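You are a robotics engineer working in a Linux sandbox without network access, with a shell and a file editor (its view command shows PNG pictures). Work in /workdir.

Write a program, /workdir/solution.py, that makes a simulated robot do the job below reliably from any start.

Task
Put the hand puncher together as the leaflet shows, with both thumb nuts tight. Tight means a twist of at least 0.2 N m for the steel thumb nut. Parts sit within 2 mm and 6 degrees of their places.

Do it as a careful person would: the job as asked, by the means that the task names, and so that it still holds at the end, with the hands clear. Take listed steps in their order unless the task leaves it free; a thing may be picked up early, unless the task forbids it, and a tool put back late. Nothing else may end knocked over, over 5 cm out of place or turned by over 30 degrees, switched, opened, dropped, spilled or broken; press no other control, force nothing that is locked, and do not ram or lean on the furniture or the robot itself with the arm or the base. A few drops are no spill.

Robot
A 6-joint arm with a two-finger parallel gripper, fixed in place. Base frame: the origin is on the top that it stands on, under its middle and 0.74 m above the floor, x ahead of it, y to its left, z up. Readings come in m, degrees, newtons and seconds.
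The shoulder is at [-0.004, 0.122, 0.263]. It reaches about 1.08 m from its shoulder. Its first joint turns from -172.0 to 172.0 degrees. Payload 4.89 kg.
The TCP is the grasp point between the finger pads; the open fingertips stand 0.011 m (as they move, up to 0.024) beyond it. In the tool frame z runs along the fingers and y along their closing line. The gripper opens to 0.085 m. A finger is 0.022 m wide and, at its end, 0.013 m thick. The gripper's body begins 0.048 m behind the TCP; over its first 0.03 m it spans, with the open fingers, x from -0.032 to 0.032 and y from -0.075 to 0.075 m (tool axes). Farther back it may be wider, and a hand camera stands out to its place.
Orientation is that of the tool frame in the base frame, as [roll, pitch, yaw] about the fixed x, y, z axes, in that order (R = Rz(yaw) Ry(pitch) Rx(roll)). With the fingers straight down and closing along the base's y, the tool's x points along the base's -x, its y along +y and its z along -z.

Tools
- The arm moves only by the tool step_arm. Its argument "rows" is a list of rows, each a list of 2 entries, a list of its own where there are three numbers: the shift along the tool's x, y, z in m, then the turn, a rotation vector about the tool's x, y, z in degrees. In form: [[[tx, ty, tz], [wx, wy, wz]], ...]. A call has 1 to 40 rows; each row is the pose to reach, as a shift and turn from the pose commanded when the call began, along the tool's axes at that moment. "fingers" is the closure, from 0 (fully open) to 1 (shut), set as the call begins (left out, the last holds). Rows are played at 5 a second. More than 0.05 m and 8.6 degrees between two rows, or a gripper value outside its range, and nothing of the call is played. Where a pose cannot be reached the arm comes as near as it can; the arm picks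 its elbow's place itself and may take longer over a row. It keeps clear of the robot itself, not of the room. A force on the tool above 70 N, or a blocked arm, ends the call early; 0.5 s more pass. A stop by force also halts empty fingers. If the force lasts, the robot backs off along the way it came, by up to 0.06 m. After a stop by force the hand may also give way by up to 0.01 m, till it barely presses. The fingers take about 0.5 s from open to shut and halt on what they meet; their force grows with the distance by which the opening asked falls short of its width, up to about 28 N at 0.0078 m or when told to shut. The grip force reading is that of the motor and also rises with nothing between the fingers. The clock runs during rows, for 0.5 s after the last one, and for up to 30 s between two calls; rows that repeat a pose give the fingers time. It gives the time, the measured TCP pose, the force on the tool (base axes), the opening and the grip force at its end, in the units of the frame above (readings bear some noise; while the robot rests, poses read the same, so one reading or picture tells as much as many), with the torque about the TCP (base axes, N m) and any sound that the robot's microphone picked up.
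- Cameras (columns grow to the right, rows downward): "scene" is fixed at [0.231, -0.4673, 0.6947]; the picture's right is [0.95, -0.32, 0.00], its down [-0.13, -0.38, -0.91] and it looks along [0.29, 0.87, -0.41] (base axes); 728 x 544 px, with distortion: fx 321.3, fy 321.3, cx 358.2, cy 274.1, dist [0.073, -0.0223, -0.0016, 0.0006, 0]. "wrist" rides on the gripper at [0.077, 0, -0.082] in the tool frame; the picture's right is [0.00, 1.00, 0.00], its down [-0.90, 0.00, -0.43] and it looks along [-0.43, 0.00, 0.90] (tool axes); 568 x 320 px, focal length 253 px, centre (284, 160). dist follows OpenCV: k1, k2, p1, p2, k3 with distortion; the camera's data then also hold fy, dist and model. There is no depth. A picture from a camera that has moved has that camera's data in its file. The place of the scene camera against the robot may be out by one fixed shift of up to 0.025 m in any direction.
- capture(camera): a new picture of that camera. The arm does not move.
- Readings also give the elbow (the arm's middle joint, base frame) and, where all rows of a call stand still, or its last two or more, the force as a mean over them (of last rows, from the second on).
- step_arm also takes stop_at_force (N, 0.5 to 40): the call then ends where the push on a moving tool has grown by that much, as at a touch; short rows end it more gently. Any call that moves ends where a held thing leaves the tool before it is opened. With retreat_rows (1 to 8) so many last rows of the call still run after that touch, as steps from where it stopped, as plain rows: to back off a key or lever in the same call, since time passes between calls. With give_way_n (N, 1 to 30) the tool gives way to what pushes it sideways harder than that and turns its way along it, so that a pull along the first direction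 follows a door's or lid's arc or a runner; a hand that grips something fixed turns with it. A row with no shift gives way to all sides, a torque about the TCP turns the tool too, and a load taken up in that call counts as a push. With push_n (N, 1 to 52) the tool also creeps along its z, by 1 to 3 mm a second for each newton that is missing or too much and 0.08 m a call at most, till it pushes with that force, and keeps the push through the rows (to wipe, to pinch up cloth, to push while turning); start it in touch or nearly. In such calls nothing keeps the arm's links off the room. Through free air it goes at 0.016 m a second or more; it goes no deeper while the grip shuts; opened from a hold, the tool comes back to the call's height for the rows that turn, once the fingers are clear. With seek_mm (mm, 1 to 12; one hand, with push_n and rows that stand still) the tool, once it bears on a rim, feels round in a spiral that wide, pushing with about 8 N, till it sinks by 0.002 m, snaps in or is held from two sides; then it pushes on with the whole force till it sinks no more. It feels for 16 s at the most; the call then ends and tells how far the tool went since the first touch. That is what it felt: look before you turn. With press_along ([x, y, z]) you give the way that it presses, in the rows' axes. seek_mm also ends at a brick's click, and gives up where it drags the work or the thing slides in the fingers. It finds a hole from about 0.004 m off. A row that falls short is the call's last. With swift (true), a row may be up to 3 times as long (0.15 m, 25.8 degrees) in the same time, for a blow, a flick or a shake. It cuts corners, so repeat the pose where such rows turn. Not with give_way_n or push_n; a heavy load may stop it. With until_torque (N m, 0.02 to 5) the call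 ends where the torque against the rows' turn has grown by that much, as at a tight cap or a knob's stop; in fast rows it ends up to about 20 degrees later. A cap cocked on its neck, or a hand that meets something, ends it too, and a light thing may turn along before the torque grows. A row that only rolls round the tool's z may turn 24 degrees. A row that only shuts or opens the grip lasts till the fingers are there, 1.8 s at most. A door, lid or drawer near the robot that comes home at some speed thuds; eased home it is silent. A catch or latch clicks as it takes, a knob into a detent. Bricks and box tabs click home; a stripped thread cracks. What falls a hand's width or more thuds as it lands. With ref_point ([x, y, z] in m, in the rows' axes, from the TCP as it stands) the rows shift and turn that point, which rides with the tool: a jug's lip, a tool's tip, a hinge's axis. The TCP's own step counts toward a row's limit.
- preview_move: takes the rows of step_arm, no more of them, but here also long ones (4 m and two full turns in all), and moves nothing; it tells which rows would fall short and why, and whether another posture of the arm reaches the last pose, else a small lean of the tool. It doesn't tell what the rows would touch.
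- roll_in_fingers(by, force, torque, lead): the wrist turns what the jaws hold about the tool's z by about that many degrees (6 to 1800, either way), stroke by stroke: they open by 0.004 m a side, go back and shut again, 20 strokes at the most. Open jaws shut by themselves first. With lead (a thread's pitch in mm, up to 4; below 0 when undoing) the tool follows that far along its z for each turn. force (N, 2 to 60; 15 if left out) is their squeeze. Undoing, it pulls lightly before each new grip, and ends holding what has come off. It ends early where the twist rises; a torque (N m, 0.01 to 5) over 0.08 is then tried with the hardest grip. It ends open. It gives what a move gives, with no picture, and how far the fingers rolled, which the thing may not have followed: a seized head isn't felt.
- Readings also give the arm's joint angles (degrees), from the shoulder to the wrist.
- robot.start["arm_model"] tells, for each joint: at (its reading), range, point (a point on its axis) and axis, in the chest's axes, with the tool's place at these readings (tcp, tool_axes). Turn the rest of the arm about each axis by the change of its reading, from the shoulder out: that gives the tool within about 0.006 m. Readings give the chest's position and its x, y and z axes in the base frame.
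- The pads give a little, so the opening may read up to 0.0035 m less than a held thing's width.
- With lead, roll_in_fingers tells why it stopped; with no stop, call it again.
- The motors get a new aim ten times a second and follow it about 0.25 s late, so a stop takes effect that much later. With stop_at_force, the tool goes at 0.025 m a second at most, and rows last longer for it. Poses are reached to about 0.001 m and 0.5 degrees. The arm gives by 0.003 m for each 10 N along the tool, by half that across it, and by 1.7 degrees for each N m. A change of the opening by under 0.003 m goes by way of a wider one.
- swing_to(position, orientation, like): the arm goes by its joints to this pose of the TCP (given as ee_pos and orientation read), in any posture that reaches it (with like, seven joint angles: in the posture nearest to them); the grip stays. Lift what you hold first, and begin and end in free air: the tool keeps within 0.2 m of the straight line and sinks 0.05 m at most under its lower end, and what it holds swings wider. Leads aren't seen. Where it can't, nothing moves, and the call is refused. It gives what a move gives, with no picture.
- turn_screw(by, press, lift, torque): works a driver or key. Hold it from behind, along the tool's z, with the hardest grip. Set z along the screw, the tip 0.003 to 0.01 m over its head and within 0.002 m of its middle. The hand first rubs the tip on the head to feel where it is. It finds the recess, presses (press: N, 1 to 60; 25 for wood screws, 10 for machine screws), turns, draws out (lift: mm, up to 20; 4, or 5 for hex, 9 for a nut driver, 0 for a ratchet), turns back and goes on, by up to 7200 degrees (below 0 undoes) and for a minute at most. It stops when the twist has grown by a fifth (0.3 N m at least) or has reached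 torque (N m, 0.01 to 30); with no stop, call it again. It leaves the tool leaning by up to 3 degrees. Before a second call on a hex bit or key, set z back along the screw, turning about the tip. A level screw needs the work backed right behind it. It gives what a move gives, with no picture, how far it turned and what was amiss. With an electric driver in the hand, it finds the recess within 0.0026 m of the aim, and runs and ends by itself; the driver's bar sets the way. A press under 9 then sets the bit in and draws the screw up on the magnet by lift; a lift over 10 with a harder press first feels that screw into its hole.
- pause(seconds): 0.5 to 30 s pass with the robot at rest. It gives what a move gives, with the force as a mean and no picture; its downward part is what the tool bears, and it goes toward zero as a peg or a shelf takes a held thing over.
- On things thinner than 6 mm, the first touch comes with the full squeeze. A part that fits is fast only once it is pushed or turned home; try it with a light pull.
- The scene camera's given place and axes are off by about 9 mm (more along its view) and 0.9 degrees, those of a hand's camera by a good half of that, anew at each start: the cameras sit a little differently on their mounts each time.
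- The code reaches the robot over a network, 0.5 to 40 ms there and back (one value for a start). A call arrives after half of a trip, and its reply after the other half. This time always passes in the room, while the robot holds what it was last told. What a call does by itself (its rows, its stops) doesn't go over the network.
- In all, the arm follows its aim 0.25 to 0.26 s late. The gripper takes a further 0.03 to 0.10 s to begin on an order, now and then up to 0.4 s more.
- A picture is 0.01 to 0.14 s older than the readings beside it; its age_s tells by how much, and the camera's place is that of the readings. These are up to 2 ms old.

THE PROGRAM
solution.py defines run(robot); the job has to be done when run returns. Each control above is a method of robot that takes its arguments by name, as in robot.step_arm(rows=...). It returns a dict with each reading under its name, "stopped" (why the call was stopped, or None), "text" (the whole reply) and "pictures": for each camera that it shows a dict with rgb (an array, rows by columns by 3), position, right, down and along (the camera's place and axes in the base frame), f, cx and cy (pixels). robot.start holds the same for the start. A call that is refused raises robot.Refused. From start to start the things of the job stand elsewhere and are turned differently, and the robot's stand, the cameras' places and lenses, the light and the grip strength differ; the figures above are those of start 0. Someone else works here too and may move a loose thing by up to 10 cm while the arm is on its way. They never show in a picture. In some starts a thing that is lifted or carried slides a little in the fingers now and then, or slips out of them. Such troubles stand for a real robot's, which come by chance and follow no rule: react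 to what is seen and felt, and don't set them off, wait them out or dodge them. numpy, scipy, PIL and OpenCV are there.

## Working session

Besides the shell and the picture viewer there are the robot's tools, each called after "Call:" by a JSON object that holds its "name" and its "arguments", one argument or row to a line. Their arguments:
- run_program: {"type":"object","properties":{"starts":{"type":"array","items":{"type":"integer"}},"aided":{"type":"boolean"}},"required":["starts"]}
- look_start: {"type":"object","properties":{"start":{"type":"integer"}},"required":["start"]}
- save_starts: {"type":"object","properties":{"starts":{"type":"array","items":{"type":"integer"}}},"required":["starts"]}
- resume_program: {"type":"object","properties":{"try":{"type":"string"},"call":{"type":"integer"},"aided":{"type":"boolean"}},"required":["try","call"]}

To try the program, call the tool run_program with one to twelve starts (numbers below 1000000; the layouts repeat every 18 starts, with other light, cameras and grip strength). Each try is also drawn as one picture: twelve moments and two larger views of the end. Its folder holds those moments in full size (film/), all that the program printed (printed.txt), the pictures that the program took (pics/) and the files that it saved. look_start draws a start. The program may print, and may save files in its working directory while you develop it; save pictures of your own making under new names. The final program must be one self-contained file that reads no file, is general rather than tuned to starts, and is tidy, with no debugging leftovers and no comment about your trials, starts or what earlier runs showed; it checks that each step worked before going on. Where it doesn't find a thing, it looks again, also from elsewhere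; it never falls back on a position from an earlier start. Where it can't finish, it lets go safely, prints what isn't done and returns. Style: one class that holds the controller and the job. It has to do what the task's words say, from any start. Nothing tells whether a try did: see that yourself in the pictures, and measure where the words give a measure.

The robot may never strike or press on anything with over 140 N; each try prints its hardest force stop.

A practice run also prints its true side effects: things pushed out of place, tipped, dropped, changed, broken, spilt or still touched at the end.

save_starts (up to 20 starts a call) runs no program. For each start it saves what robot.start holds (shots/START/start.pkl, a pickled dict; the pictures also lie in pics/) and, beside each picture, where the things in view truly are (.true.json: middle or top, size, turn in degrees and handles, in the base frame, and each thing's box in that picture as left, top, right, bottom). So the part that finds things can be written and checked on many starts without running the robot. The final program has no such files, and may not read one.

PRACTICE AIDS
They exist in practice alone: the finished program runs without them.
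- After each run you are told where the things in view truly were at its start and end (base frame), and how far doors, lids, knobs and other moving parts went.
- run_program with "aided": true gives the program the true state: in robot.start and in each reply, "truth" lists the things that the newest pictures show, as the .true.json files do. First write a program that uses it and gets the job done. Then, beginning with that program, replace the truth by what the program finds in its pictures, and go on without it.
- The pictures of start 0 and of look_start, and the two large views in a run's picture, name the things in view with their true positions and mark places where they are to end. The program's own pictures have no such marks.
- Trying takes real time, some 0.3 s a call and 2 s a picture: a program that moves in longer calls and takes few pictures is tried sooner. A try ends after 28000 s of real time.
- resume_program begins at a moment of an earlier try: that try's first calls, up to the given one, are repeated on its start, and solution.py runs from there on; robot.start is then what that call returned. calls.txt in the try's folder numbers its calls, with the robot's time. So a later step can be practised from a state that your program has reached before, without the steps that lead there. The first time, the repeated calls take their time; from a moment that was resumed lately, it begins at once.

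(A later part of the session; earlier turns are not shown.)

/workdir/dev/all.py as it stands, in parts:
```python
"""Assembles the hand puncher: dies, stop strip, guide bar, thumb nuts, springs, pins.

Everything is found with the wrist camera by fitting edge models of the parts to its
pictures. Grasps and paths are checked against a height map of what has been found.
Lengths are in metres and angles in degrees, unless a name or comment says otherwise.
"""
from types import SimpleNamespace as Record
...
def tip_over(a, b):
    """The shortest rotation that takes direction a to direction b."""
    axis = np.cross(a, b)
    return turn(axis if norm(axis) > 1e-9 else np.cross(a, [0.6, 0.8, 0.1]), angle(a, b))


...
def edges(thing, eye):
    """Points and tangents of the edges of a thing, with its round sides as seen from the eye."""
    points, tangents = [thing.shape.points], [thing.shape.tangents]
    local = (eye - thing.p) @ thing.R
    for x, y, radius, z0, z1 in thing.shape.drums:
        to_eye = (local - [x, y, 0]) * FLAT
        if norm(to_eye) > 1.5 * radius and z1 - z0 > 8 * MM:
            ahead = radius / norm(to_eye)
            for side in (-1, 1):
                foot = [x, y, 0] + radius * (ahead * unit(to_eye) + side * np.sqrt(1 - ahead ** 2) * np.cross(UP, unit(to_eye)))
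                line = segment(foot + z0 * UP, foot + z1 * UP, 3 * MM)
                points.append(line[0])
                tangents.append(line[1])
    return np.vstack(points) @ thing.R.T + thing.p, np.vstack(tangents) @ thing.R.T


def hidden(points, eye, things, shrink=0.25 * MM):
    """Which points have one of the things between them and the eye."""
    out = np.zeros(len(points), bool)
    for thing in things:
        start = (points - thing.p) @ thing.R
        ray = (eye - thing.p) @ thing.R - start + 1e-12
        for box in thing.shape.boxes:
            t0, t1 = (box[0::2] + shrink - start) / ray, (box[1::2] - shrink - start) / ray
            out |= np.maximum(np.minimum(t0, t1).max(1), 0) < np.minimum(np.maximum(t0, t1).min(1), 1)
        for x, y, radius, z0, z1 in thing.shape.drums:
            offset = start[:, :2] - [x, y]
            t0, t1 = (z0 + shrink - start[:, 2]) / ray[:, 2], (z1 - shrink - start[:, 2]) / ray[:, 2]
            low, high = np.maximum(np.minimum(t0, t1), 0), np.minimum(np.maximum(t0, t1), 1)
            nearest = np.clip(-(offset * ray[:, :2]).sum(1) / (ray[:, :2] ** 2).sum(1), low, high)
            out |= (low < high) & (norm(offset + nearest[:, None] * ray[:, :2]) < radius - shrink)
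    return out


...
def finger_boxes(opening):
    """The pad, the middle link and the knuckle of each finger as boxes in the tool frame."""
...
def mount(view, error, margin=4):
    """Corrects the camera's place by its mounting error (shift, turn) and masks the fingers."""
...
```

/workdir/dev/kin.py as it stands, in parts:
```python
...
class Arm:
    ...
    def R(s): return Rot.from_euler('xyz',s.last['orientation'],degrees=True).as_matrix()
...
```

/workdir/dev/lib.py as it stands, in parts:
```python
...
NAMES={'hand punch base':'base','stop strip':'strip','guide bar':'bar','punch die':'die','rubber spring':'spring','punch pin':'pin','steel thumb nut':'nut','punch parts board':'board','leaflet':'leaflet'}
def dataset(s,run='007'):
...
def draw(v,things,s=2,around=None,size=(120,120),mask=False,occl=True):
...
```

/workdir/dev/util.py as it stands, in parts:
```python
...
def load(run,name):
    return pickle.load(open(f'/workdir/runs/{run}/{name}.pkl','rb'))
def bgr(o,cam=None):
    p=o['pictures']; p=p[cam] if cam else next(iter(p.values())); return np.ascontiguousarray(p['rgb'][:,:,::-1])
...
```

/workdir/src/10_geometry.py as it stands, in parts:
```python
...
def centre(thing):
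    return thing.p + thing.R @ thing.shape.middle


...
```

```bash
cd /workdir && cat dev/lib.py dev/util.py dev/kin.py dev/t1.py; cat solution.py | head -150
```

```text
import glob,pickle,sys,os
sys.path.insert(0,'/workdir/dev')
from util import *
exec(compile(''.join(open(f).read() for f in sorted(glob.glob('/workdir/src/*.py'))),'/workdir/dev/all.py','exec'))
open('/workdir/dev/all.py','w').write(''.join(open(f).read() for f in sorted(glob.glob('/workdir/src/*.py'))))
from util import grid as tile
exec('def grid(*axes):\n    return np.stack(np.meshgrid(*axes, indexing="ij"), -1).reshape(-1, len(axes))')
np.set_printoptions(precision=3, suppress=True, linewidth=170)
STARTS=[0,1,2,3,4,5,7,9,10,11,14,16]
NAMES={'hand punch base':'base','stop strip':'strip','guide bar':'bar','punch die':'die','rubber spring':'spring','punch pin':'pin','steel thumb nut':'nut','punch parts board':'board','leaflet':'leaflet'}
def dataset(s,run='007'):
    V={};T={}
    for f in sorted(glob.glob(f'/workdir/runs/{run}_start{s}/*.pkl')):
        n=os.path.basename(f)[:-4]; o=pickle.load(open(f,'rb'))
        for t in o.get('truth',[]):
            if t['name'] in NAMES: T[(t['name'],tuple(np.round(t['centre'],2)))]=t
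        if 'wrist' in o['pictures']:
            st=o['state']; v=prepare(o['pictures']['wrist'],st['opening'],np.array(st['ee_pos']),Rotation.from_euler('xyz',st['orientation'],degrees=True).as_matrix()); v.name=n; mount(v,np.zeros(6),12); V[n]=v
    B=[]
    for t in T.values():
        k=NAMES[t['name']]
        if k in SHAPES: b=centred(k,turn(UP,t['yaw']),np.array(t['centre'])); b.tilt=t['tilt']; b.t=t; B.append(b)
    return V,B
def draw(v,things,s=2,around=None,size=(120,120),mask=False,occl=True):
    im=cv2.resize(np.ascontiguousarray(v.rgb[:,:,::-1]),None,fx=s,fy=s,interpolation=cv2.INTER_CUBIC)
    if mask:
        c,_=cv2.findContours(cv2.resize(v.free,None,fx=s,fy=s,interpolation=0),cv2.RETR_LIST,cv2.CHAIN_APPROX_NONE); cv2.drawContours(im,c,-1,(255,255,0),1)
    for t in things:
        for a in seen_edges(v,t,[o for o in things if o is not t] if occl else [])[1]: cv2.circle(im,tuple((((a+.5)*s-.5)*16).astype(int)),14,(0,255,0),-1,cv2.LINE_AA,4)
    if around is not None:
        u=(project(v,around)+.5)*s; im=cv2.getRectSubPix(im,(int(size[0]*s),int(size[1]*s)),(float(round(u[0]))+.5,float(round(u[1]))+.5))
    return im
import pickle,cv2,numpy as np,glob,json
def load(run,name):
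    return pickle.load(open(f'/workdir/runs/{run}/{name}.pkl','rb'))
def bgr(o,cam=None):
    p=o['pictures']; p=p[cam] if cam else next(iter(p.values())); return np.ascontiguousarray(p['rgb'][:,:,::-1])
def grid(ims,n,path='/workdir/dev/a.png'):
    h=max(i.shape[0] for i in ims); w=max(i.shape[1] for i in ims)
    ims=[np.pad(i,((0,h-i.shape[0]),(0,w-i.shape[1]),(0,0))) for i in ims]
    while len(ims)%n: ims.append(np.zeros_like(ims[0]))
    cv2.imwrite(path,np.vstack([np.hstack(ims[i:i+n]) for i in range(0,len(ims),n)]))
def crop(im,x,y,w,h,s):
    return cv2.resize(cv2.getRectSubPix(im,(w,h),(float(x),float(y))),None,fx=s,fy=s,interpolation=cv2.INTER_CUBIC)
import numpy as np, cv2, pickle, json, time
from scipy.spatial.transform import Rotation as Rot
np.set_printoptions(precision=4, suppress=True, linewidth=160)
def unit(v):
    v=np.asarray(v,float); return v/np.linalg.norm(v,axis=-1,keepdims=True)
UP=np.array([0,0,1.])
def tool(head,tilt=0):
    "head: heading of the tool's -x (the way the camera looks); tilt>0 leans the fingers that way"
    return (Rot.from_euler('z',head,degrees=True)*Rot.from_euler('y',180-tilt,degrees=True)).as_matrix()
def wrist_axes(p,z):
    W=p-0.242*z; d=W[:2]-[0.06,0]; j1=np.arctan2(d[1],d[0])-np.arcsin(0.134/np.linalg.norm(d))
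    n=np.array([-np.sin(j1),np.cos(j1),0]); return W,j1,n,unit(np.cross(z,n))
def ik(p,R):
    z=R[:,2]; W,j1,n,e=wrist_axes(p,z); a=np.cross(n,UP)
    w=W-0.1*e-[0.06,0,0.263]; h,v=w@a,w[2]; D=np.hypot(h,v); c=(D*D-.425**2-.392**2)/(2*.425*.392)
    j4=np.arccos(np.clip(c,-1,1)); j2=np.arctan2(h,v)-np.arctan2(.392*np.sin(j4),.425+.392*np.cos(j4))
    j5=j2+j4+np.pi/2-np.arctan2(e@a,e[2]); j7=np.arctan2(np.cross(-e,R[:,0])@z,-e@R[:,0])
    return np.degrees([j1,j2,j4,j5,np.arccos(z@n),j7]),0.817-D
def from_roll(p,z,j7):
    e=wrist_axes(p,z)[3]; j7=np.radians(j7); x=-e*np.cos(j7)+np.cross(z,-e)*np.sin(j7); return np.column_stack([x,np.cross(z,x),z])
CAM=np.array([0.077,0,-0.082]); CA=np.array([-0.4288,0,0.9034])
class Arm:
    def __init__(s,robot): s.r=robot; s.last=robot.start
    @property
    def p(s): return np.array(s.last['ee_pos'])
    @property
    def R(s): return Rot.from_euler('xyz',s.last['orientation'],degrees=True).as_matrix()
    def go(s,p,R=None,step=0.045,hold=0,**kw):
        p=np.asarray(p,float); p0,R0=s.p,s.R; R=R0 if R is None else R
        a,b=ik(p0,R0)[0][5],ik(p,R)[0][5]
        assert abs(b)<169.5 and ik(p,R)[1]>0,ik(p,R)
        n=int(max(1,np.ceil(np.linalg.norm(p-p0)/step)))
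        while True:
            P=[(p0+(p-p0)*t,from_roll(p0+(p-p0)*t,unit(R0[:,2]*(1-t)+R[:,2]*t),a+(b-a)*t)) for t in np.arange(n+1)/n]
            if max(Rot.from_matrix(P[i][1].T@P[i+1][1]).magnitude() for i in range(n))<np.radians(8): break
            n+=1
        P=P[1:]+[P[-1]]*hold
        while P:
            k=len(P) if len(P)<=22 else 18
            p0,R0=s.p,s.R
            s.last=s.r.step_arm(rows=[[(R0.T@(q-p0)).tolist(),Rot.from_matrix(R0.T@Q).as_rotvec(degrees=True).tolist()] for q,Q in P[:k]],**kw); P=P[k:]
            if s.last['stopped']: print('STOP',s.last['stopped']); break
        return s.last
    def snap(s,name,cam='wrist'):
        o=s.r.capture(camera=cam); o=dict(o); o['state']={k:v for k,v in s.last.items() if k!='pictures'}; pickle.dump(o,open(name+'.pkl','wb')); return o
from lib import *
def calibrate(base,views):
    err=np.zeros(6); guess=base
    for reach in (12,10,8,6,4,3,2,1.5,1.2,1,1,1):
        N=np.zeros((12,12)); N[:6,:6]=RESTING; N[6:,6:]=stiffness(6,1)
        b=N@np.r_[centre(guess)-centre(base),np.radians(turn_vector(guess.R@base.R.T)),-err]
        for v in views:
            P,o,w,r=match_edges(v,base,[],reach)
            J=np.hstack([r,np.cross(P-centre(base),r),-r@v.R,-np.cross(P-v.p,r)@v.R]); N+=J.T*w@J; b+=J.T*w@o
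        x=np.linalg.solve(N,b); base=moved(base,x[:3],x[3:6]); err=err+x[6:]
        for v in views: mount(v,err,0)
    return base,err
if __name__=='__main__':
  E={}
  for s in STARTS:
    V,B=dataset(s); b0=[b for b in B if b.kind=='base'][0]
    vs=[V[n] for n in ('b0','b1','b2','b3','o1','s5')]
    b,err=calibrate(b0,vs); E[s]=err
    res=[]
    for v in vs[:4]:
        f=fit(b,[v],[],RESTING,(1,1,1)); res.append(norm(f.p-b.p)*1000)
    print(s,err[:3]*1000,np.degrees(err[3:]),(b.p-b0.p)*1000,np.array(res))
  pickle.dump(E,open('cal.pkl','wb'))
  V,B=dataset(0)
  for v in V.values(): mount(v,E[0])
  B=[fit(b,[V[n] for n in V if n[0] in 'sc'],[],RESTING) if b.kind in('strip','board') else b for b in B]
  tile([draw(V['s1'],B,mask=True),draw(V['s2'],B,mask=True)],1)
import numpy as np, cv2, pickle, json, time
from scipy.spatial.transform import Rotation as Rot
np.set_printoptions(precision=4, suppress=True, linewidth=160)
def unit(v):
    v=np.asarray(v,float); return v/np.linalg.norm(v,axis=-1,keepdims=True)
UP=np.array([0,0,1.])
def tool(head,tilt=0):
    "head: heading of the tool's -x (the way the camera looks); tilt>0 leans the fingers that way"
    return (Rot.from_euler('z',head,degrees=True)*Rot.from_euler('y',180-tilt,degrees=True)).as_matrix()
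def wrist_axes(p,z):
    W=p-0.242*z; d=W[:2]-[0.06,0]; j1=np.arctan2(d[1],d[0])-np.arcsin(0.134/np.linalg.norm(d))
    n=np.array([-np.sin(j1),np.cos(j1),0]); return W,j1,n,unit(np.cross(z,n))
def ik(p,R):
    z=R[:,2]; W,j1,n,e=wrist_axes(p,z); a=np.cross(n,UP)
    w=W-0.1*e-[0.06,0,0.263]; h,v=w@a,w[2]; D=np.hypot(h,v); c=(D*D-.425**2-.392**2)/(2*.425*.392)
    j4=np.arccos(np.clip(c,-1,1)); j2=np.arctan2(h,v)-np.arctan2(.392*np.sin(j4),.425+.392*np.cos(j4))
    j5=j2+j4+np.pi/2-np.arctan2(e@a,e[2]); j7=np.arctan2(np.cross(-e,R[:,0])@z,-e@R[:,0])
    return np.degrees([j1,j2,j4,j5,np.arccos(z@n),j7]),0.817-D
def from_roll(p,z,j7):
    e=wrist_axes(p,z)[3]; j7=np.radians(j7); x=-e*np.cos(j7)+np.cross(z,-e)*np.sin(j7); return np.column_stack([x,np.cross(z,x),z])
CAM=np.array([0.077,0,-0.082]); CA=np.array([-0.4288,0,0.9034])
class Arm:
    def __init__(s,robot): s.r=robot; s.last=robot.start
    @property
    def p(s): return np.array(s.last['ee_pos'])
    @property
    def R(s): return Rot.from_euler('xyz',s.last['orientation'],degrees=True).as_matrix()
    def go(s,p,R=None,step=0.045,hold=0,**kw):
        p=np.asarray(p,float); p0,R0=s.p,s.R; R=R0 if R is None else R
        a,b=ik(p0,R0)[0][5],ik(p,R)[0][5]
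        assert abs(b)<169.5 and ik(p,R)[1]>0,ik(p,R)
        n=int(max(1,np.ceil(np.linalg.norm(p-p0)/step)))
        while True:
            P=[(p0+(p-p0)*t,from_roll(p0+(p-p0)*t,unit(R0[:,2]*(1-t)+R[:,2]*t),a+(b-a)*t)) for t in np.arange(n+1)/n]
            if max(Rot.from_matrix(P[i][1].T@P[i+1][1]).magnitude() for i in range(n))<np.radians(8): break
            n+=1
        P=P[1:]+[P[-1]]*hold
        while P:
            k=len(P) if len(P)<=22 else 18
            p0,R0=s.p,s.R
            s.last=s.r.step_arm(rows=[[(R0.T@(q-p0)).tolist(),Rot.from_matrix(R0.T@Q).as_rotvec(degrees=True).tolist()] for q,Q in P[:k]],**kw); P=P[k:]
            if s.last['stopped']: print('STOP',s.last['stopped']); break
        return s.last
    def snap(s,name,cam='wrist'):
        o=s.r.capture(camera=cam); o=dict(o); o['state']={k:v for k,v in s.last.items() if k!='pictures'}; pickle.dump(o,open(name+'.pkl','wb')); return o
def run(robot):
    a=Arm(robot); T={}; n=[0]
    def snap(name,cam='wrist'):
        o=a.snap(name,cam); tr=o['truth']; tr=tr['things'] if isinstance(tr,dict) else tr
        for t in tr:
            if 'centre' in t:
                L=T.setdefault(t['name'],[]); c=np.array(t['centre'])
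                if not any(np.linalg.norm(c-x)<0.02 for x in L): L.append(c)
    def pol(r,h,z): return np.array([r*np.cos(np.radians(h)),r*np.sin(np.radians(h)),z])
    def head(p): return np.degrees(np.arctan2(p[1],p[0]))
    a.go([*a.p[:2],0.40]); a.go(pol(0.45,-20,0.4),tool(-20,5),hold=1); snap('o0'); snap('scene','scene')
    B=T['hand punch base'][0]; h=head(B)
    a.go(pol(0.6,h,0.4),tool(h,0),hold=1); snap('o1')
    a.go(pol(0.82,h,0.38),tool(h,0),hold=1); snap('o2')
    W=T['punch parts board'][0] if 'punch parts board' in T else pol(0.9,h,0)
    u=unit((W-B)*[1,1,0]); hh=head(u); L=np.linalg.norm((W-B)[:2]); left=np.cross(UP,u)
    for k,s in enumerate(np.linspace(L+0.05,-0.12,6)):
        p=B+u*s; p[2]=0.2; t=0
        while ik(p,tool(hh,t))[1]<0.015: t+=2; p=p-u*0.004
        a.go(p,tool(hh,t),hold=1); snap('s%d'%k)
    for k,(y,t,z) in enumerate([(-135,0,0.11),(-45,-15,0.13),(45,10,0.12),(135,-10,0.10)]):
        R=tool(h+y,t); d=R@CA; cam=B*[1,1,0]+[0,0,0.018]-(d+0.12*R[:,0])*(z+0.09); a.go(cam-R@CAM,R,hold=1); snap('b%d'%k)
    a.go([*a.p[:2],0.16],tool(h))
    P=[(nm,c) for nm in ('punch die','rubber spring','punch pin','steel thumb nut','stop strip','guide bar') for c in T.get(nm,[])]
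    for k,(nm,c) in enumerate(sorted(P,key=lambda x:x[1]@u)):
        p=c+u*0.03+left*0.03; p[2]=0.11; t=0
        while ik(p,tool(hh,t))[1]<0.01: t+=1; p=p-u*0.004
        a.go(p,tool(hh,t),hold=1); snap('c%d'%k)
```

```bash
cd /workdir/dev && cat > v1.py <<'E'
from lib import *
V,B=dataset(0)
tile([np.ascontiguousarray(V[n].rgb[:,:,::-1]) for n in ['o0','o1','o2','s0','s1','s2','s3','s4','s5','c0','c5','c9']],3)
for b in B: print(b.kind,centre(b),b.tilt,b.t.get('yaw'),b.t.get('size'))
E
python v1.py
```

```text
base [0.455 0.092 0.027] 0 171.0 [0.2, 0.1, 0.054]
strip [0.936 0.106 0.016] 0 177.0 [0.19, 0.041, 0.013]
bar [ 0.974 -0.001  0.016] 0 162.0 [0.19, 0.058, 0.014]
die [ 0.801 -0.056  0.009] 0 -116.0 [0.022, 0.022, 0.017]
spring [ 0.584 -0.001  0.01 ] 0 -10.0 [0.019, 0.019, 0.02]
pin [0.955 0.212 0.024] 0 -128.0 [0.028, 0.028, 0.048]
die [1.091 0.12  0.009] 0 -179.0 [0.022, 0.022, 0.017]
spring [0.669 0.118 0.01 ] 0 -77.0 [0.019, 0.019, 0.02]
pin [0.833 0.208 0.016] 55 176.0 [0.028, 0.028, 0.048]
nut [ 0.692 -0.003  0.008] 0 80.0 [0.027, 0.027, 0.015]
nut [0.616 0.134 0.008] 0 78.0 [0.027, 0.027, 0.015]
board [0.895 0.101 0.021] 0 177.0 [0.3, 0.21, 0.041]
leaflet [ 0.906 -0.195  0.133] 0 177.0 [0.42, 0.193, 0.265]
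```

View /workdir/dev/a.png

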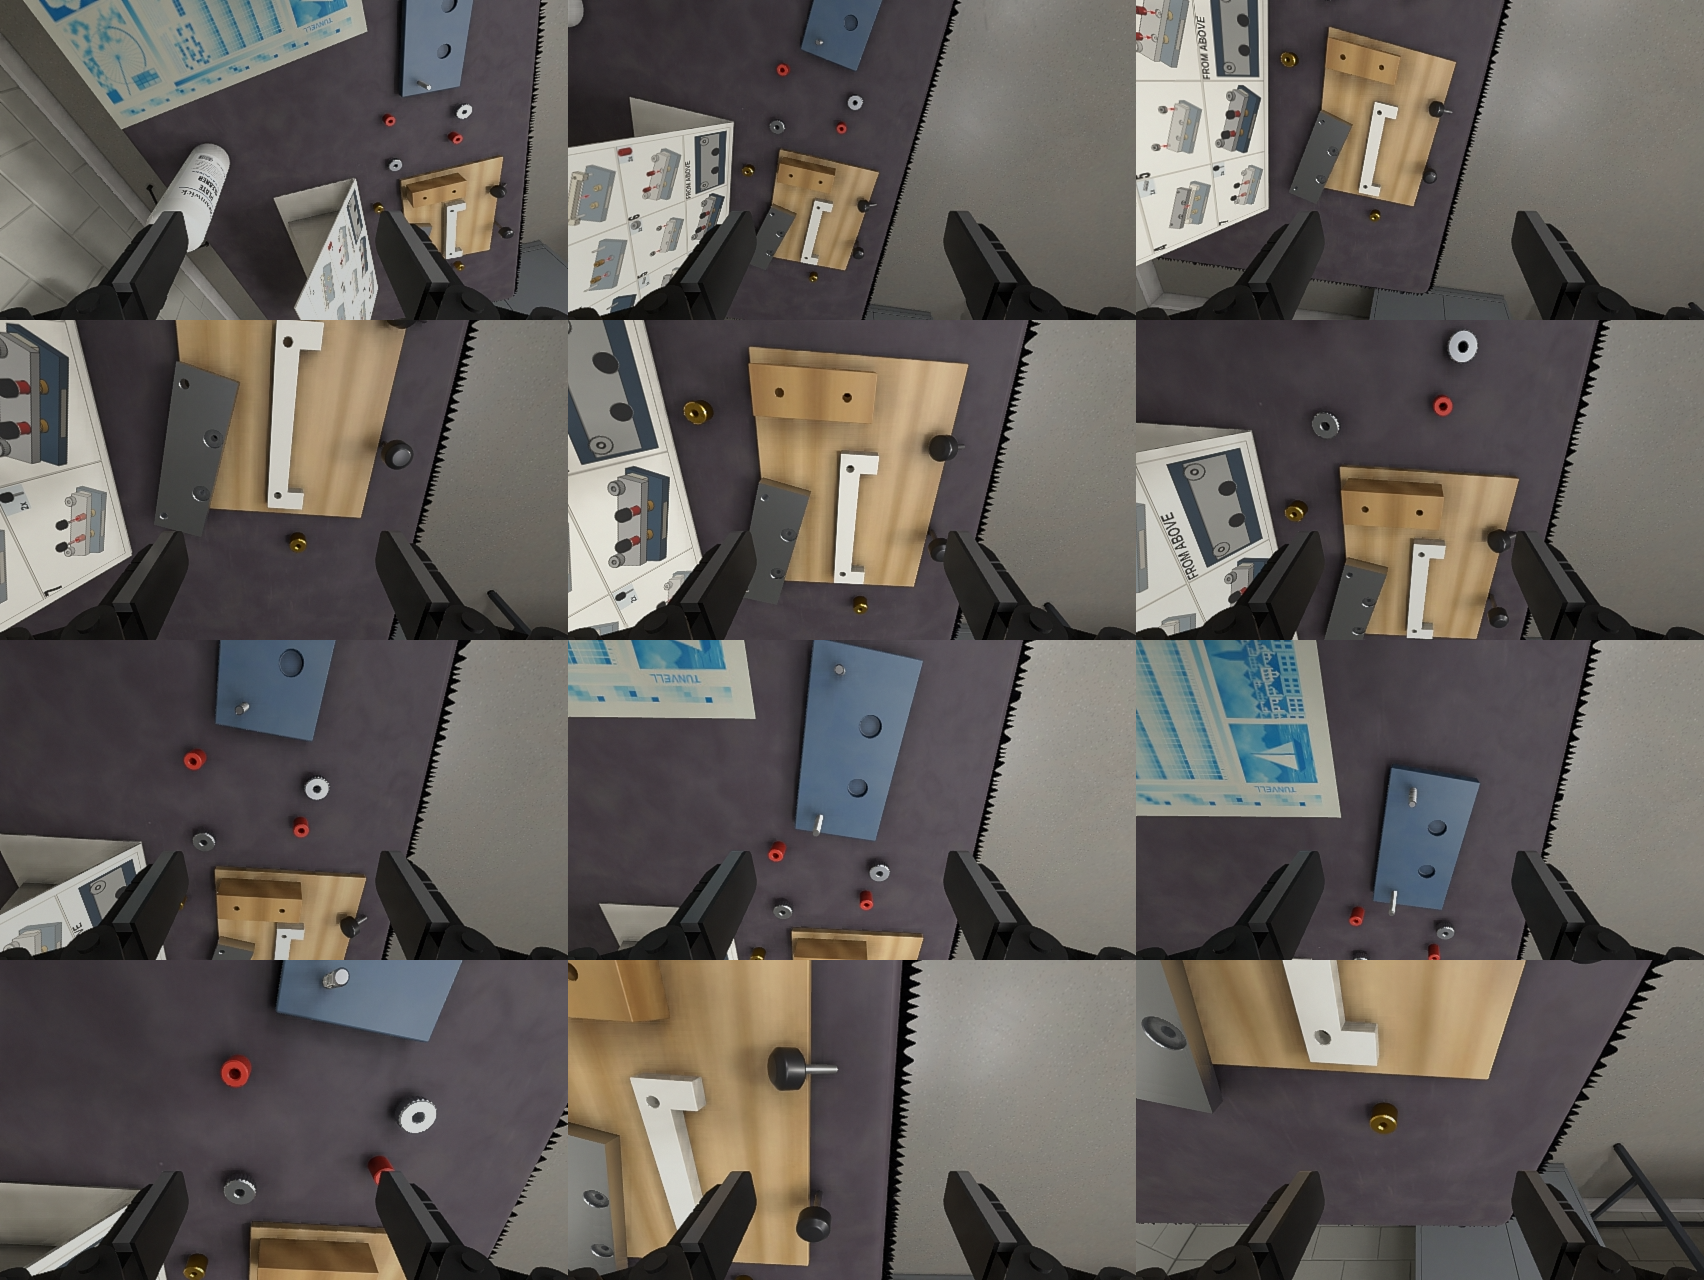

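View /workdir/start0/pics/000_scene.png

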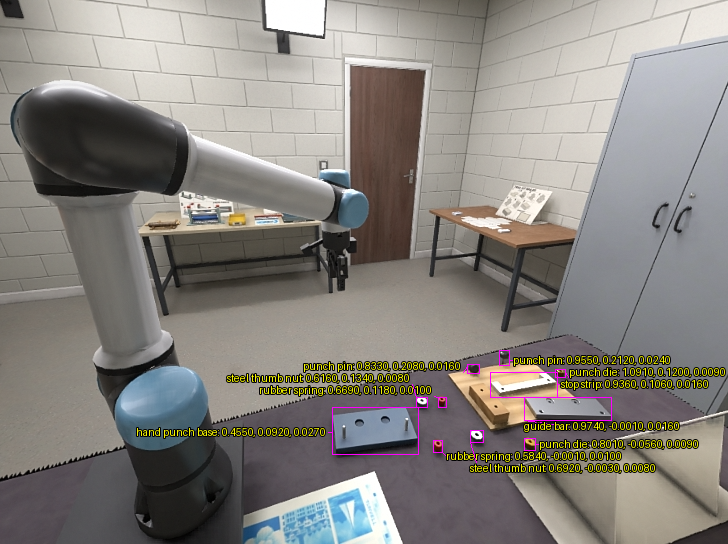

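```bash
cd /workdir/dev && cat > v2.py <<'E'
from lib import *
import json
o=pickle.load(open('/workdir/runs/007_start0/b0.pkl','rb')); print(o.keys()); print({k:v for k,v in o['state'].items() if k not in('truth',)}); print(o['truth'][:2])
for s in range(18):
    T={}
    for f in glob.glob(f'/workdir/shots/{s}/**/*.true.json',recursive=True):
        j=json.load(open(f)); j=j['things'] if isinstance(j,dict) else j
        for t in j:
            if t['name'] in NAMES: T[(NAMES[t['name']],tuple(np.round(t['centre'],2)))]=t
    print(s,' '.join(f"{k[0]}:{np.hypot(*k[1][:2]):.2f}"+(f"/{t['tilt']}" if t.get('tilt') else '') for k,t in sorted(T.items()) if k[0] not in('leaflet',)))
E
python v2.py
```

```text
dict_keys(['stopped', 'text', 'taken', 'truth', 'pictures', 'state'])
{'stopped': None, 'text': "time_s: 21.5\nee_pos: [0.4453, 0.0788, 0.1158]\norientation: [-179.7, 0.2, 56.4]\nft_force: [-0.5, -0.5, 0.5]\nwrist_torque: [-0.01, 0.01, -0.01]\nopening: 0.0852\ngrip_force: 0.0\njoint angles: [-8.3, 7.3, 0.0, 139.0, 146.0, 90.1, 115.3]\nelbow: [0.1134, 0.0001, 0.6828]\njoints allow a turn about the tool's z of: [60.0, -290.0]\nchest position: [0.0001, 0.0001, 0.2629]\nchest axes: [[1.0, 0.0, 0.0], [0.0, 1.0, 0.0], [0.0, 0.0, 1.0]]", 'time_s': 21.5, 'ee_pos': [0.4453, 0.0788, 0.1158], 'orientation': [-179.7, 0.2, 56.4], 'ft_force': [-0.5, -0.5, 0.5], 'wrist_torque': [-0.01, 0.01, -0.01], 'opening': 0.0852, 'grip_force': 0.0, 'joint angles': [-8.3, 7.3, 0.0, 139.0, 146.0, 90.1, 115.3], 'elbow': [0.1134, 0.0001, 0.6828], "joints allow a turn about the tool's z of": [60.0, -290.0], 'chest position': [0.0001, 0.0001, 0.2629], 'chest axes': [[1.0, 0.0, 0.0], [0.0, 1.0, 0.0], [0.0, 0.0, 1.0]]}
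[{'name': 'hand punch base', 'centre': [0.455, 0.092, 0.027], 'size': [0.2, 0.1, 0.054], 'yaw': 171.0, 'tilt': 0, 'foot_top_z': [0.0, 0.054]}, {'name': 'stop strip', 'centre': [0.936, 0.106, 0.016], 'size': [0.19, 0.041, 0.013], 'yaw': 177.0, 'tilt': 0, 'foot_top_z': [0.009, 0.022]}]
0 bar:0.97 base:0.47 die:0.80 die:1.10 nut:0.63 nut:0.69 pin:0.86/55 pin:0.98 spring:0.58 spring:0.68 strip:0.95
1 bar:0.94/6 base:0.49 die:0.79 die:0.88 nut:0.68 nut:0.79 pin:0.54 pin:0.65/93 spring:0.63 spring:0.79 strip:1.00/6
2 bar:0.94 base:0.57 die:0.72 die:0.97 nut:0.67 nut:0.74 pin:0.72 pin:1.05 spring:0.73 spring:0.96 strip:1.08/5
3 bar:0.96 base:0.44 die:0.93 die:1.11 nut:0.64 nut:0.77 pin:0.65 pin:0.92 spring:0.65 spring:0.75 strip:0.93
4 bar:0.98 base:0.49 die:0.69 die:0.79 nut:0.63 nut:0.81 pin:0.65 pin:0.79 spring:0.80 spring:1.03 strip:0.88
5 bar:0.94/7 base:0.55 die:0.81 die:0.97 nut:0.79 nut:0.91 pin:0.64 pin:0.78 spring:0.84 spring:0.87 strip:1.05/3
6 bar:0.96 base:0.49 die:0.92 die:1.11 nut:0.64 nut:0.86 pin:0.71 pin:0.78 spring:0.62 spring:0.72 strip:0.95
7 bar:0.94 base:0.49 board:0.90 die:0.74/34 die:1.11 nut:0.72 nut:0.84 pin:0.54 pin:0.66 spring:0.61 spring:0.91 strip:1.00
8 bar:0.93 base:0.56 die:0.83 die:1.06 nut:0.54 nut:0.73 pin:0.71 pin:0.95 spring:0.66 spring:0.69 strip:0.93
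9 bar:0.94/12 base:0.55 die:1.08 die:1.09/90 nut:0.56 nut:0.79 pin:0.57 pin:0.77 spring:0.68 spring:0.74 strip:0.95
10 bar:0.93/8 base:0.45 die:0.80 die:0.85 nut:0.60 nut:1.07 pin:0.80 pin:0.91 spring:0.98 spring:0.96 strip:0.91
11 bar:0.93 base:0.50 die:0.74/34 die:0.83 nut:1.08 pin:0.65 pin:0.92 spring:0.83 spring:0.71 strip:0.94
12 bar:0.93 base:0.56 die:1.08 die:1.08 nut:0.57 nut:0.80 pin:0.72 pin:0.73 spring:0.71 spring:0.73 strip:0.93
13 bar:0.95 base:0.48 die:0.86 die:1.11 nut:0.66 nut:0.68 pin:0.77 pin:0.98 spring:0.66 spring:0.71 strip:0.93
14 bar:0.93 base:0.57 die:0.74/90 die:0.76 nut:0.83 nut:0.92/19 pin:0.64 pin:0.84 spring:0.60 spring:1.08 strip:1.08/4
15 bar:0.93 base:0.62 die:0.82 die:0.98 nut:0.70 nut:0.81 pin:0.52 pin:0.94 spring:0.70 spring:0.72 strip:1.10/3
16 bar:1.08 base:0.63 die:0.91 die:0.88 nut:0.79 nut:0.91 pin:0.77 pin:0.87 spring:0.76 spring:0.91 strip:1.04
17 bar:0.93 base:0.51 die:0.62 die:0.90 nut:0.69 nut:0.67 pin:0.75 pin:0.96 spring:0.82 spring:0.85 strip:1.09/4
```

```bash
cd /workdir/dev && cat > t4.py <<'E'
from lib import *
E=pickle.load(open('cal.pkl','rb'))
ims=[]
for s,names in ((0,['o0','o1','o2','s2']),(4,['o0','o1','o2','s2']),(9,['o0','o1','o2','s2'])):
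    V,B=dataset(s)
    for v in V.values(): mount(v,E[s])
    L=[b for b in B if b.kind=='leaflet']
    print(s,centre(L[0]),L[0].t)
    for n in names: ims.append(draw(V[n],L,s=1,occl=False))
tile(ims,3)
E
python t4.py; ls ../runs/003_start17
```

```text
0 [ 0.906 -0.195  0.133] {'name': 'leaflet', 'centre': [0.906, -0.195, 0.133], 'size': [0.42, 0.193, 0.265], 'yaw': 177.0, 'tilt': 0, 'foot_top_z': [0.0, 0.265]}
4 [ 0.807 -0.356  0.133] {'name': 'leaflet', 'centre': [0.807, -0.356, 0.133], 'size': [0.42, 0.193, 0.265], 'yaw': -177.0, 'tilt': 0, 'foot_top_z': [0.0, 0.265]}
9 [ 0.533 -0.66   0.133] {'name': 'leaflet', 'centre': [0.533, -0.66, 0.133], 'size': [0.42, 0.193, 0.265], 'yaw': 131.0, 'tilt': 0, 'foot_top_z': [0.0, 0.265]}
bar0.pkl
bar1.pkl
bar2.pkl
bar3.pkl
base0.pkl
base1.pkl
base2.pkl
base3.pkl
base4.pkl
base5.pkl
base6.pkl
calls.txt
die0.pkl
die1.pkl
die2.pkl
film
film.png
fing0.pkl
fing10.pkl
fing4.pkl
fing7.pkl
hand0.pkl
hand1.pkl
hand2.pkl
hand3.pkl
hand4.pkl
hand5.pkl
nut0.pkl
nut1.pkl
nut2.pkl
pics
pin0.pkl
pin1.pkl
pin2.pkl
printed.txt
solution.py
spring0.pkl
spring1.pkl
spring2.pkl
strip0.pkl
strip1.pkl
strip2.pkl
```

View /workdir/dev/a.png

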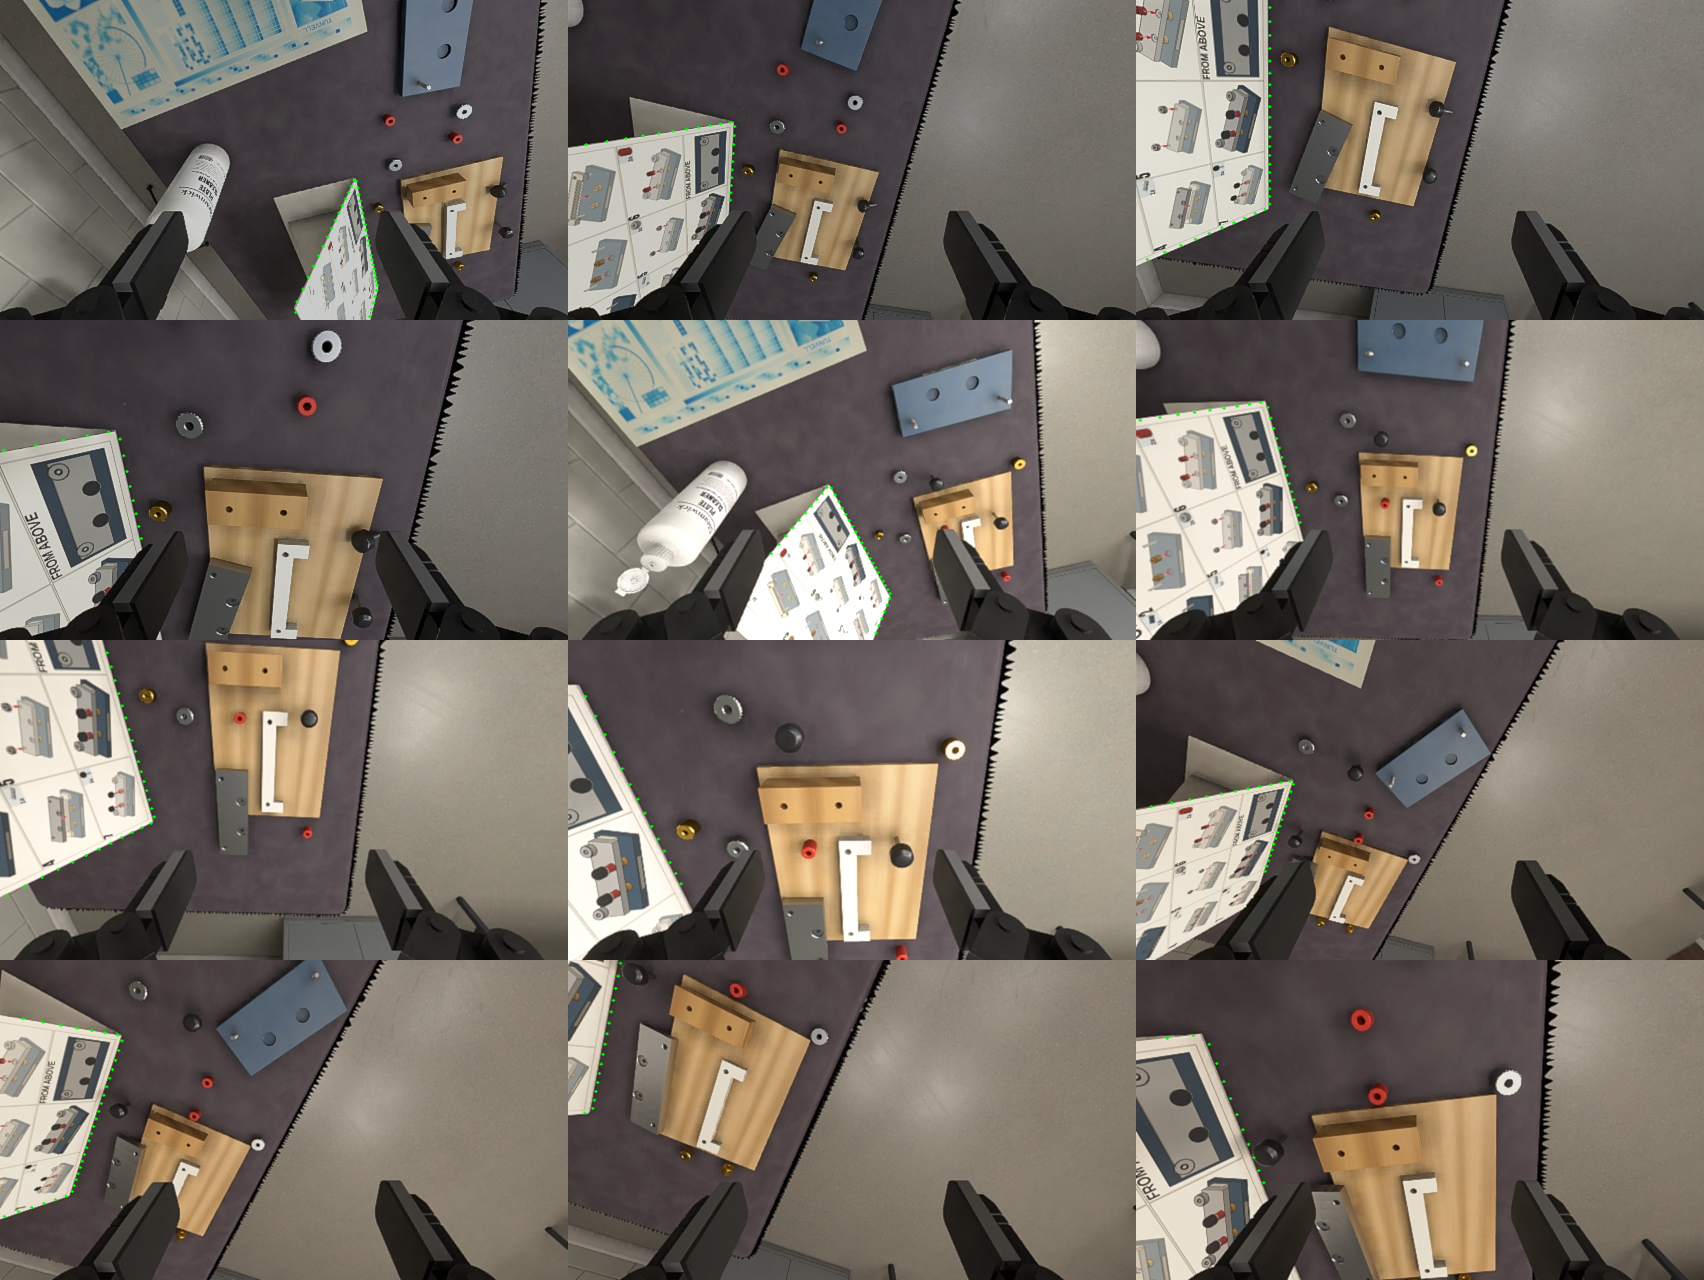

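```bash
cd /workdir && cat > src/10_geometry.py <<'E'
"""Assembles the hand puncher: dies, stop strip, guide bar, thumb nuts, springs, pins.

Everything is found with the wrist camera, by colour first and then by fitting edge models
of the parts to its pictures. Grasps and paths are checked against those models.
Lengths are in metres and angles in degrees, unless a name or comment says otherwise.
"""
from functools import lru_cache
from types import SimpleNamespace as Record

import cv2
import numpy as np
from scipy import ndimage
from scipy.spatial import ConvexHull
from scipy.spatial.transform import Rotation

MM = 0.001
UP = np.array([0.0, 0.0, 1.0])
FLAT = np.array([1.0, 1.0, 0.0])


# ---------------------------------------------------------------- geometry

def norm(v):
    return np.sqrt(np.square(v).sum(-1))


def unit(v):
    v = np.asarray(v, float)
    return v / np.maximum(norm(v), 1e-12)[..., None]


def turn(axis, degrees):
    return Rotation.from_rotvec(unit(axis) * degrees, degrees=True).as_matrix()


def turn_vector(R):
    return Rotation.from_matrix(R).as_rotvec(degrees=True)


def angle(a, b):
    return np.degrees(np.arccos(np.clip(unit(a) @ unit(b), -1, 1)))


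def heading(v):
    return np.degrees(np.arctan2(v[1], v[0]))


def along(degrees):
    return np.array([np.cos(np.radians(degrees)), np.sin(np.radians(degrees)), 0.0])


def tip_over(a, b):
    """The shortest rotation that takes direction a to direction b."""
    axis = np.cross(a, b)
    return turn(axis if norm(axis) > 1e-9 else np.cross(a, [0.6, 0.8, 0.1]), angle(a, b))


def grid(*axes):
    return np.stack(np.meshgrid(*axes, indexing="ij"), -1).reshape(-1, len(axes))


def spread(low, high, step):
    return np.linspace(low, high, int(np.ceil((high - low) / step - 1e-9)) + 1)


def circle(x, y, z, radius, count):
    t = (np.arange(count) + 0.5) * 2 * np.pi / count
    out = np.column_stack([np.cos(t), np.sin(t), 0 * t])
    return np.array([x, y, z]) + radius * out, np.cross(UP, out)


def segment(a, b, step):
    a, b = np.array(a, float), np.array(b, float)
    count = max(2, int(round(norm(b - a) / step)))
    t = (np.arange(count)[:, None] + 0.5) / count
    return a + (b - a) * t, np.tile(unit(b - a), (count, 1))


def rectangle(x0, x1, y0, y1):
    return [(x0, y0), (x1, y0), (x1, y1), (x0, y1)]


def raised(corners, z):
    return [(x, y, z) for x, y in corners]


def box_corners(box):
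    return grid(box[0:2], box[2:4], box[4:6])


def box_skin(box, step):
    points = grid(*(spread(box[k], box[k + 1], step) for k in (0, 2, 4)))
    return points[(np.isclose(points, box[0::2]) | np.isclose(points, box[1::2])).any(1)]


def drum_rims(drum):
    x, y, radius, *ends = drum
    return np.vstack([circle(x, y, z, radius, 16)[0] for z in ends])


# ---------------------------------------------------------------- models of the things

def shape(colour, boxes=(), drums=(), wedges=(), outlines=(), holes=(), step=8):
    """A model from sizes in mm; its origin is the middle of its underside.

    boxes: (x0, x1, y0, y1, z0, z1); drums: (x, y, radius, z0, z1); holes: (x, y, z, radius);
    wedges and outlines are lists of corners.
    """
    edges = [segment(a, b, step) for corners in outlines for a, b in zip(corners, corners[1:] + corners[:1])]
    edges += [circle(x, y, z, r, 12 if r < 6 else 20) for x, y, z, r in holes]
    edges += [circle(x, y, z, r, 8 if r < 5 else 24) for x, y, r, *ends in drums for z in ends]
    boxes, drums = np.reshape(boxes, (-1, 6)) * MM, np.reshape(drums, (-1, 5)) * MM
    solids = [box_corners(box) for box in boxes] + [np.array(wedge) * MM for wedge in wedges]
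    hulls = solids + [drum_rims(drum) for drum in drums]
    skin = np.vstack(hulls + [box_skin(box, step * MM) for box in boxes])
    return Record(colour=colour, drums=drums, hulls=hulls, skin=skin, round=not solids,
                  faces=[np.unique(ConvexHull(solid).equations.round(7), axis=0) for solid in solids],
                  points=np.vstack([e[0] for e in edges]) * MM, tangents=np.vstack([e[1] for e in edges]),
                  middle=(skin.min(0) + skin.max(0)) / 2, size=np.ptp(skin, axis=0))


STRIP_OUTLINE = [(-95, 20.6), (-95, -20.6), (-73, -20.6), (-73, -1.5), (73, -1.5), (73, -20.6), (95, -20.6), (95, 20.6)]
LEAFLET_FACE = [(-210, -96, 1), (210, -96, 1), (210, 57, 265), (-210, 57, 265)]
SHAPES = {
    "base": shape("blue", boxes=[(-100, 100, -50, 50, 0, 17.2)], drums=[(x, 22, 3.8, 17.2, 53.5) for x in (-78, 78)],
                  outlines=[raised(rectangle(-99.9, 99.9, -49.9, 49.9), 17.2)],
                  holes=[(x, -15, 17.2, 11.4) for x in (-34, 34)]),
    "strip": shape("white", boxes=[(-95, 95, -1.5, 20.6, 0, 13), (-95, -73, -20.6, 20.6, 0, 13), (73, 95, -20.6, 20.6, 0, 13)],
                   outlines=[raised(STRIP_OUTLINE, z) for z in (0, 13)],
                   holes=[(x, 9.5, 13, 4.2) for x in (-78, 78)], step=6),
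    "bar": shape("grey", boxes=[(-95, 95, -29.1, 29.1, 0, 14)],
                 outlines=[raised(rectangle(-95, 95, -29.1, 29.1), z) for z in (0, 14)],
                 holes=[(x, 18.4, 14, 4.2) for x in (-78, 78)] + [(x, -18.6, 14, 9.9) for x in (-34, 34)], step=7),
    "die": shape("brass", drums=[(0, 0, 10.85, 0.8, 16.2)], holes=[(0, 0, z, 3.9) for z in (0, 17)]),
    "nut": shape("grey", drums=[(0, 0, 13.05, 0.3, 14.7)], holes=[(0, 0, z, 4.4) for z in (0, 15)]),
    "spring": shape("red", drums=[(0, 0, 9.25, 0.6, 19.4)], holes=[(0, 0, z, 3.6) for z in (0, 20)]),
    "pin": shape("black", drums=[(0, 0, 13.6, 31.5, 44), (0, 0, 8.8, 44, 48.6), (0, 0, 2.85, 0, 31.5)]),
    "board": shape("wood", boxes=[(-150, 150, -105, 105, 0, 9), (93, 137, -15, 95, 9, 41)],
                   outlines=[raised(rectangle(-150, 150, -105, 105), 8.8), raised(rectangle(93, 137, -15, 95), 41)],
                   holes=[(115, y, 41, 3.7) for y in (10, 70)], step=10),
    "leaflet": shape("white", wedges=[LEAFLET_FACE + [(-210, 97, 0), (210, 97, 0)]], outlines=[LEAFLET_FACE], step=20),
}


def body(kind, R, p):
    return Record(kind=kind, shape=SHAPES[kind], R=np.array(R, float), p=np.array(p, float))


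def centred(kind, R, centre):
    return body(kind, R, centre - R @ SHAPES[kind].middle)


def carried(thing, p, R):
    """A thing given in a frame, as it stands when that frame is at p with the axes R."""
    return body(thing.kind, R @ thing.R, p + R @ thing.p)


def relative(thing, p, R):
    return body(thing.kind, R.T @ thing.R, (thing.p - p) @ R)


def centre(thing):
    return thing.p + thing.R @ thing.shape.middle


def skin(thing):
    return thing.shape.skin @ thing.R.T + thing.p


def tilt(thing):
    return angle(thing.R[:, 2], UP)


def distance(points, thing):
    """How far the points lie outside a thing; never more than in truth."""
    local = (points - thing.p) @ thing.R
    gaps = [(local @ faces[:, :3].T + faces[:, 3]).max(-1) for faces in thing.shape.faces]
    for x, y, radius, z0, z1 in thing.shape.drums:
        height = local[..., 2]
        gaps.append(np.maximum(norm(local[..., :2] - [x, y]) - radius, np.maximum(z0 - height, height - z1)))
    return np.min(gaps, axis=0)


def edges(thing, eye):
    """Points and tangents of the edges of a thing, with its round sides as seen from the eye."""
    points, tangents = [thing.shape.points], [thing.shape.tangents]
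    local = (eye - thing.p) @ thing.R
    for x, y, radius, z0, z1 in thing.shape.drums:
        to_eye = (local - [x, y, 0]) * FLAT
        if norm(to_eye) > 1.5 * radius and z1 - z0 > 8 * MM:
            ahead, out = radius / norm(to_eye), unit(to_eye)
            for side in (-1, 1):
                foot = [x, y, 0] + radius * (ahead * out + side * np.sqrt(1 - ahead ** 2) * np.array([-out[1], out[0], 0]))
                line = segment(foot + z0 * UP, foot + z1 * UP, 3 * MM)
                points.append(line[0])
                tangents.append(line[1])
    return np.vstack(points) @ thing.R.T + thing.p, np.vstack(tangents) @ thing.R.T


def hidden(points, eye, things, shrink=0.25 * MM):
    """Which points have one of the things between them and the eye."""
    out = np.zeros(len(points), bool)
    for thing in things:
        start = (points - thing.p) @ thing.R
        ray = (eye - thing.p) @ thing.R - start + 1e-12
        for faces in thing.shape.faces:
            rate = ray @ faces[:, :3].T
            t = -(start @ faces[:, :3].T + faces[:, 3] + shrink) / rate
            out |= np.where(rate < 0, t, 0).max(1) < np.where(rate > 0, t, 1).min(1)
        for x, y, radius, z0, z1 in thing.shape.drums:
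            offset = start[:, :2] - [x, y]
            t0, t1 = (z0 + shrink - start[:, 2]) / ray[:, 2], (z1 - shrink - start[:, 2]) / ray[:, 2]
            low, high = np.maximum(np.minimum(t0, t1), 0), np.minimum(np.maximum(t0, t1), 1)
            nearest = np.clip(-(offset * ray[:, :2]).sum(1) / (ray[:, :2] ** 2).sum(1), low, high)
            out |= (low < high) & (norm(offset + nearest[:, None] * ray[:, :2]) < radius - shrink)
    return out
E
cd dev && cat > t5.py <<'E'
from lib import *
ims=[]
for k in range(6):
    o=load('003_start17','hand%d'%k); s=o['pictures']['scene']; st=o.get('state',o)
    p=np.array(st['ee_pos']); R=Rotation.from_euler('xyz',st['orientation'],degrees=True).as_matrix()
    C=np.column_stack([s['right'],s['down'],s['along']]); K=np.array([[s['f'],0,s['cx']-.5],[0,s.get('fy',s['f']),s['cy']-.5],[0,0,1]])
    def pr(P): return cv2.projectPoints((P-np.array(s['position']))@C,np.zeros(3),np.zeros(3),K,np.array(s['dist']))[0][:,0]
    im=bgr(o); S=3; im=cv2.resize(im,None,fx=S,fy=S,interpolation=cv2.INTER_CUBIC)
    boxes=list(finger_boxes(st['opening']))+[np.array(b)*MM for b in [(-38,38,-45,45,-150,-60),(58,100,-24,24,-108,-72),(30,80,-15,15,-150,-100),(-66,-30,-25,25,-130,-72)]]
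    for b in boxes:
        c=(pr(box_corners(b)@R.T+p)+.5)*S
        for i in range(8):
            for j in (1,2,4):
                if not i&j: cv2.line(im,tuple(c[i].astype(int)),tuple(c[i+j].astype(int)),(0,255,0),1)
    u=(pr((p-R[:,2]*.07)[None])[0]+.5)*S
    print(p,st['orientation'],st['opening'],norm(p-s['position']))
    ims.append(cv2.getRectSubPix(im,(600,600),(float(u[0]),float(u[1]))))
tile(ims,3)
E
python t5.py
```

```text
Traceback (most recent call last):
  File "/workdir/dev/t5.py", line 5, in <module>
    p=np.array(st['ee_pos']); R=Rotation.from_euler('xyz',st['orientation'],degrees=True).as_matrix()
               ~~^^^^^^^^^^
KeyError: 'ee_pos'
```

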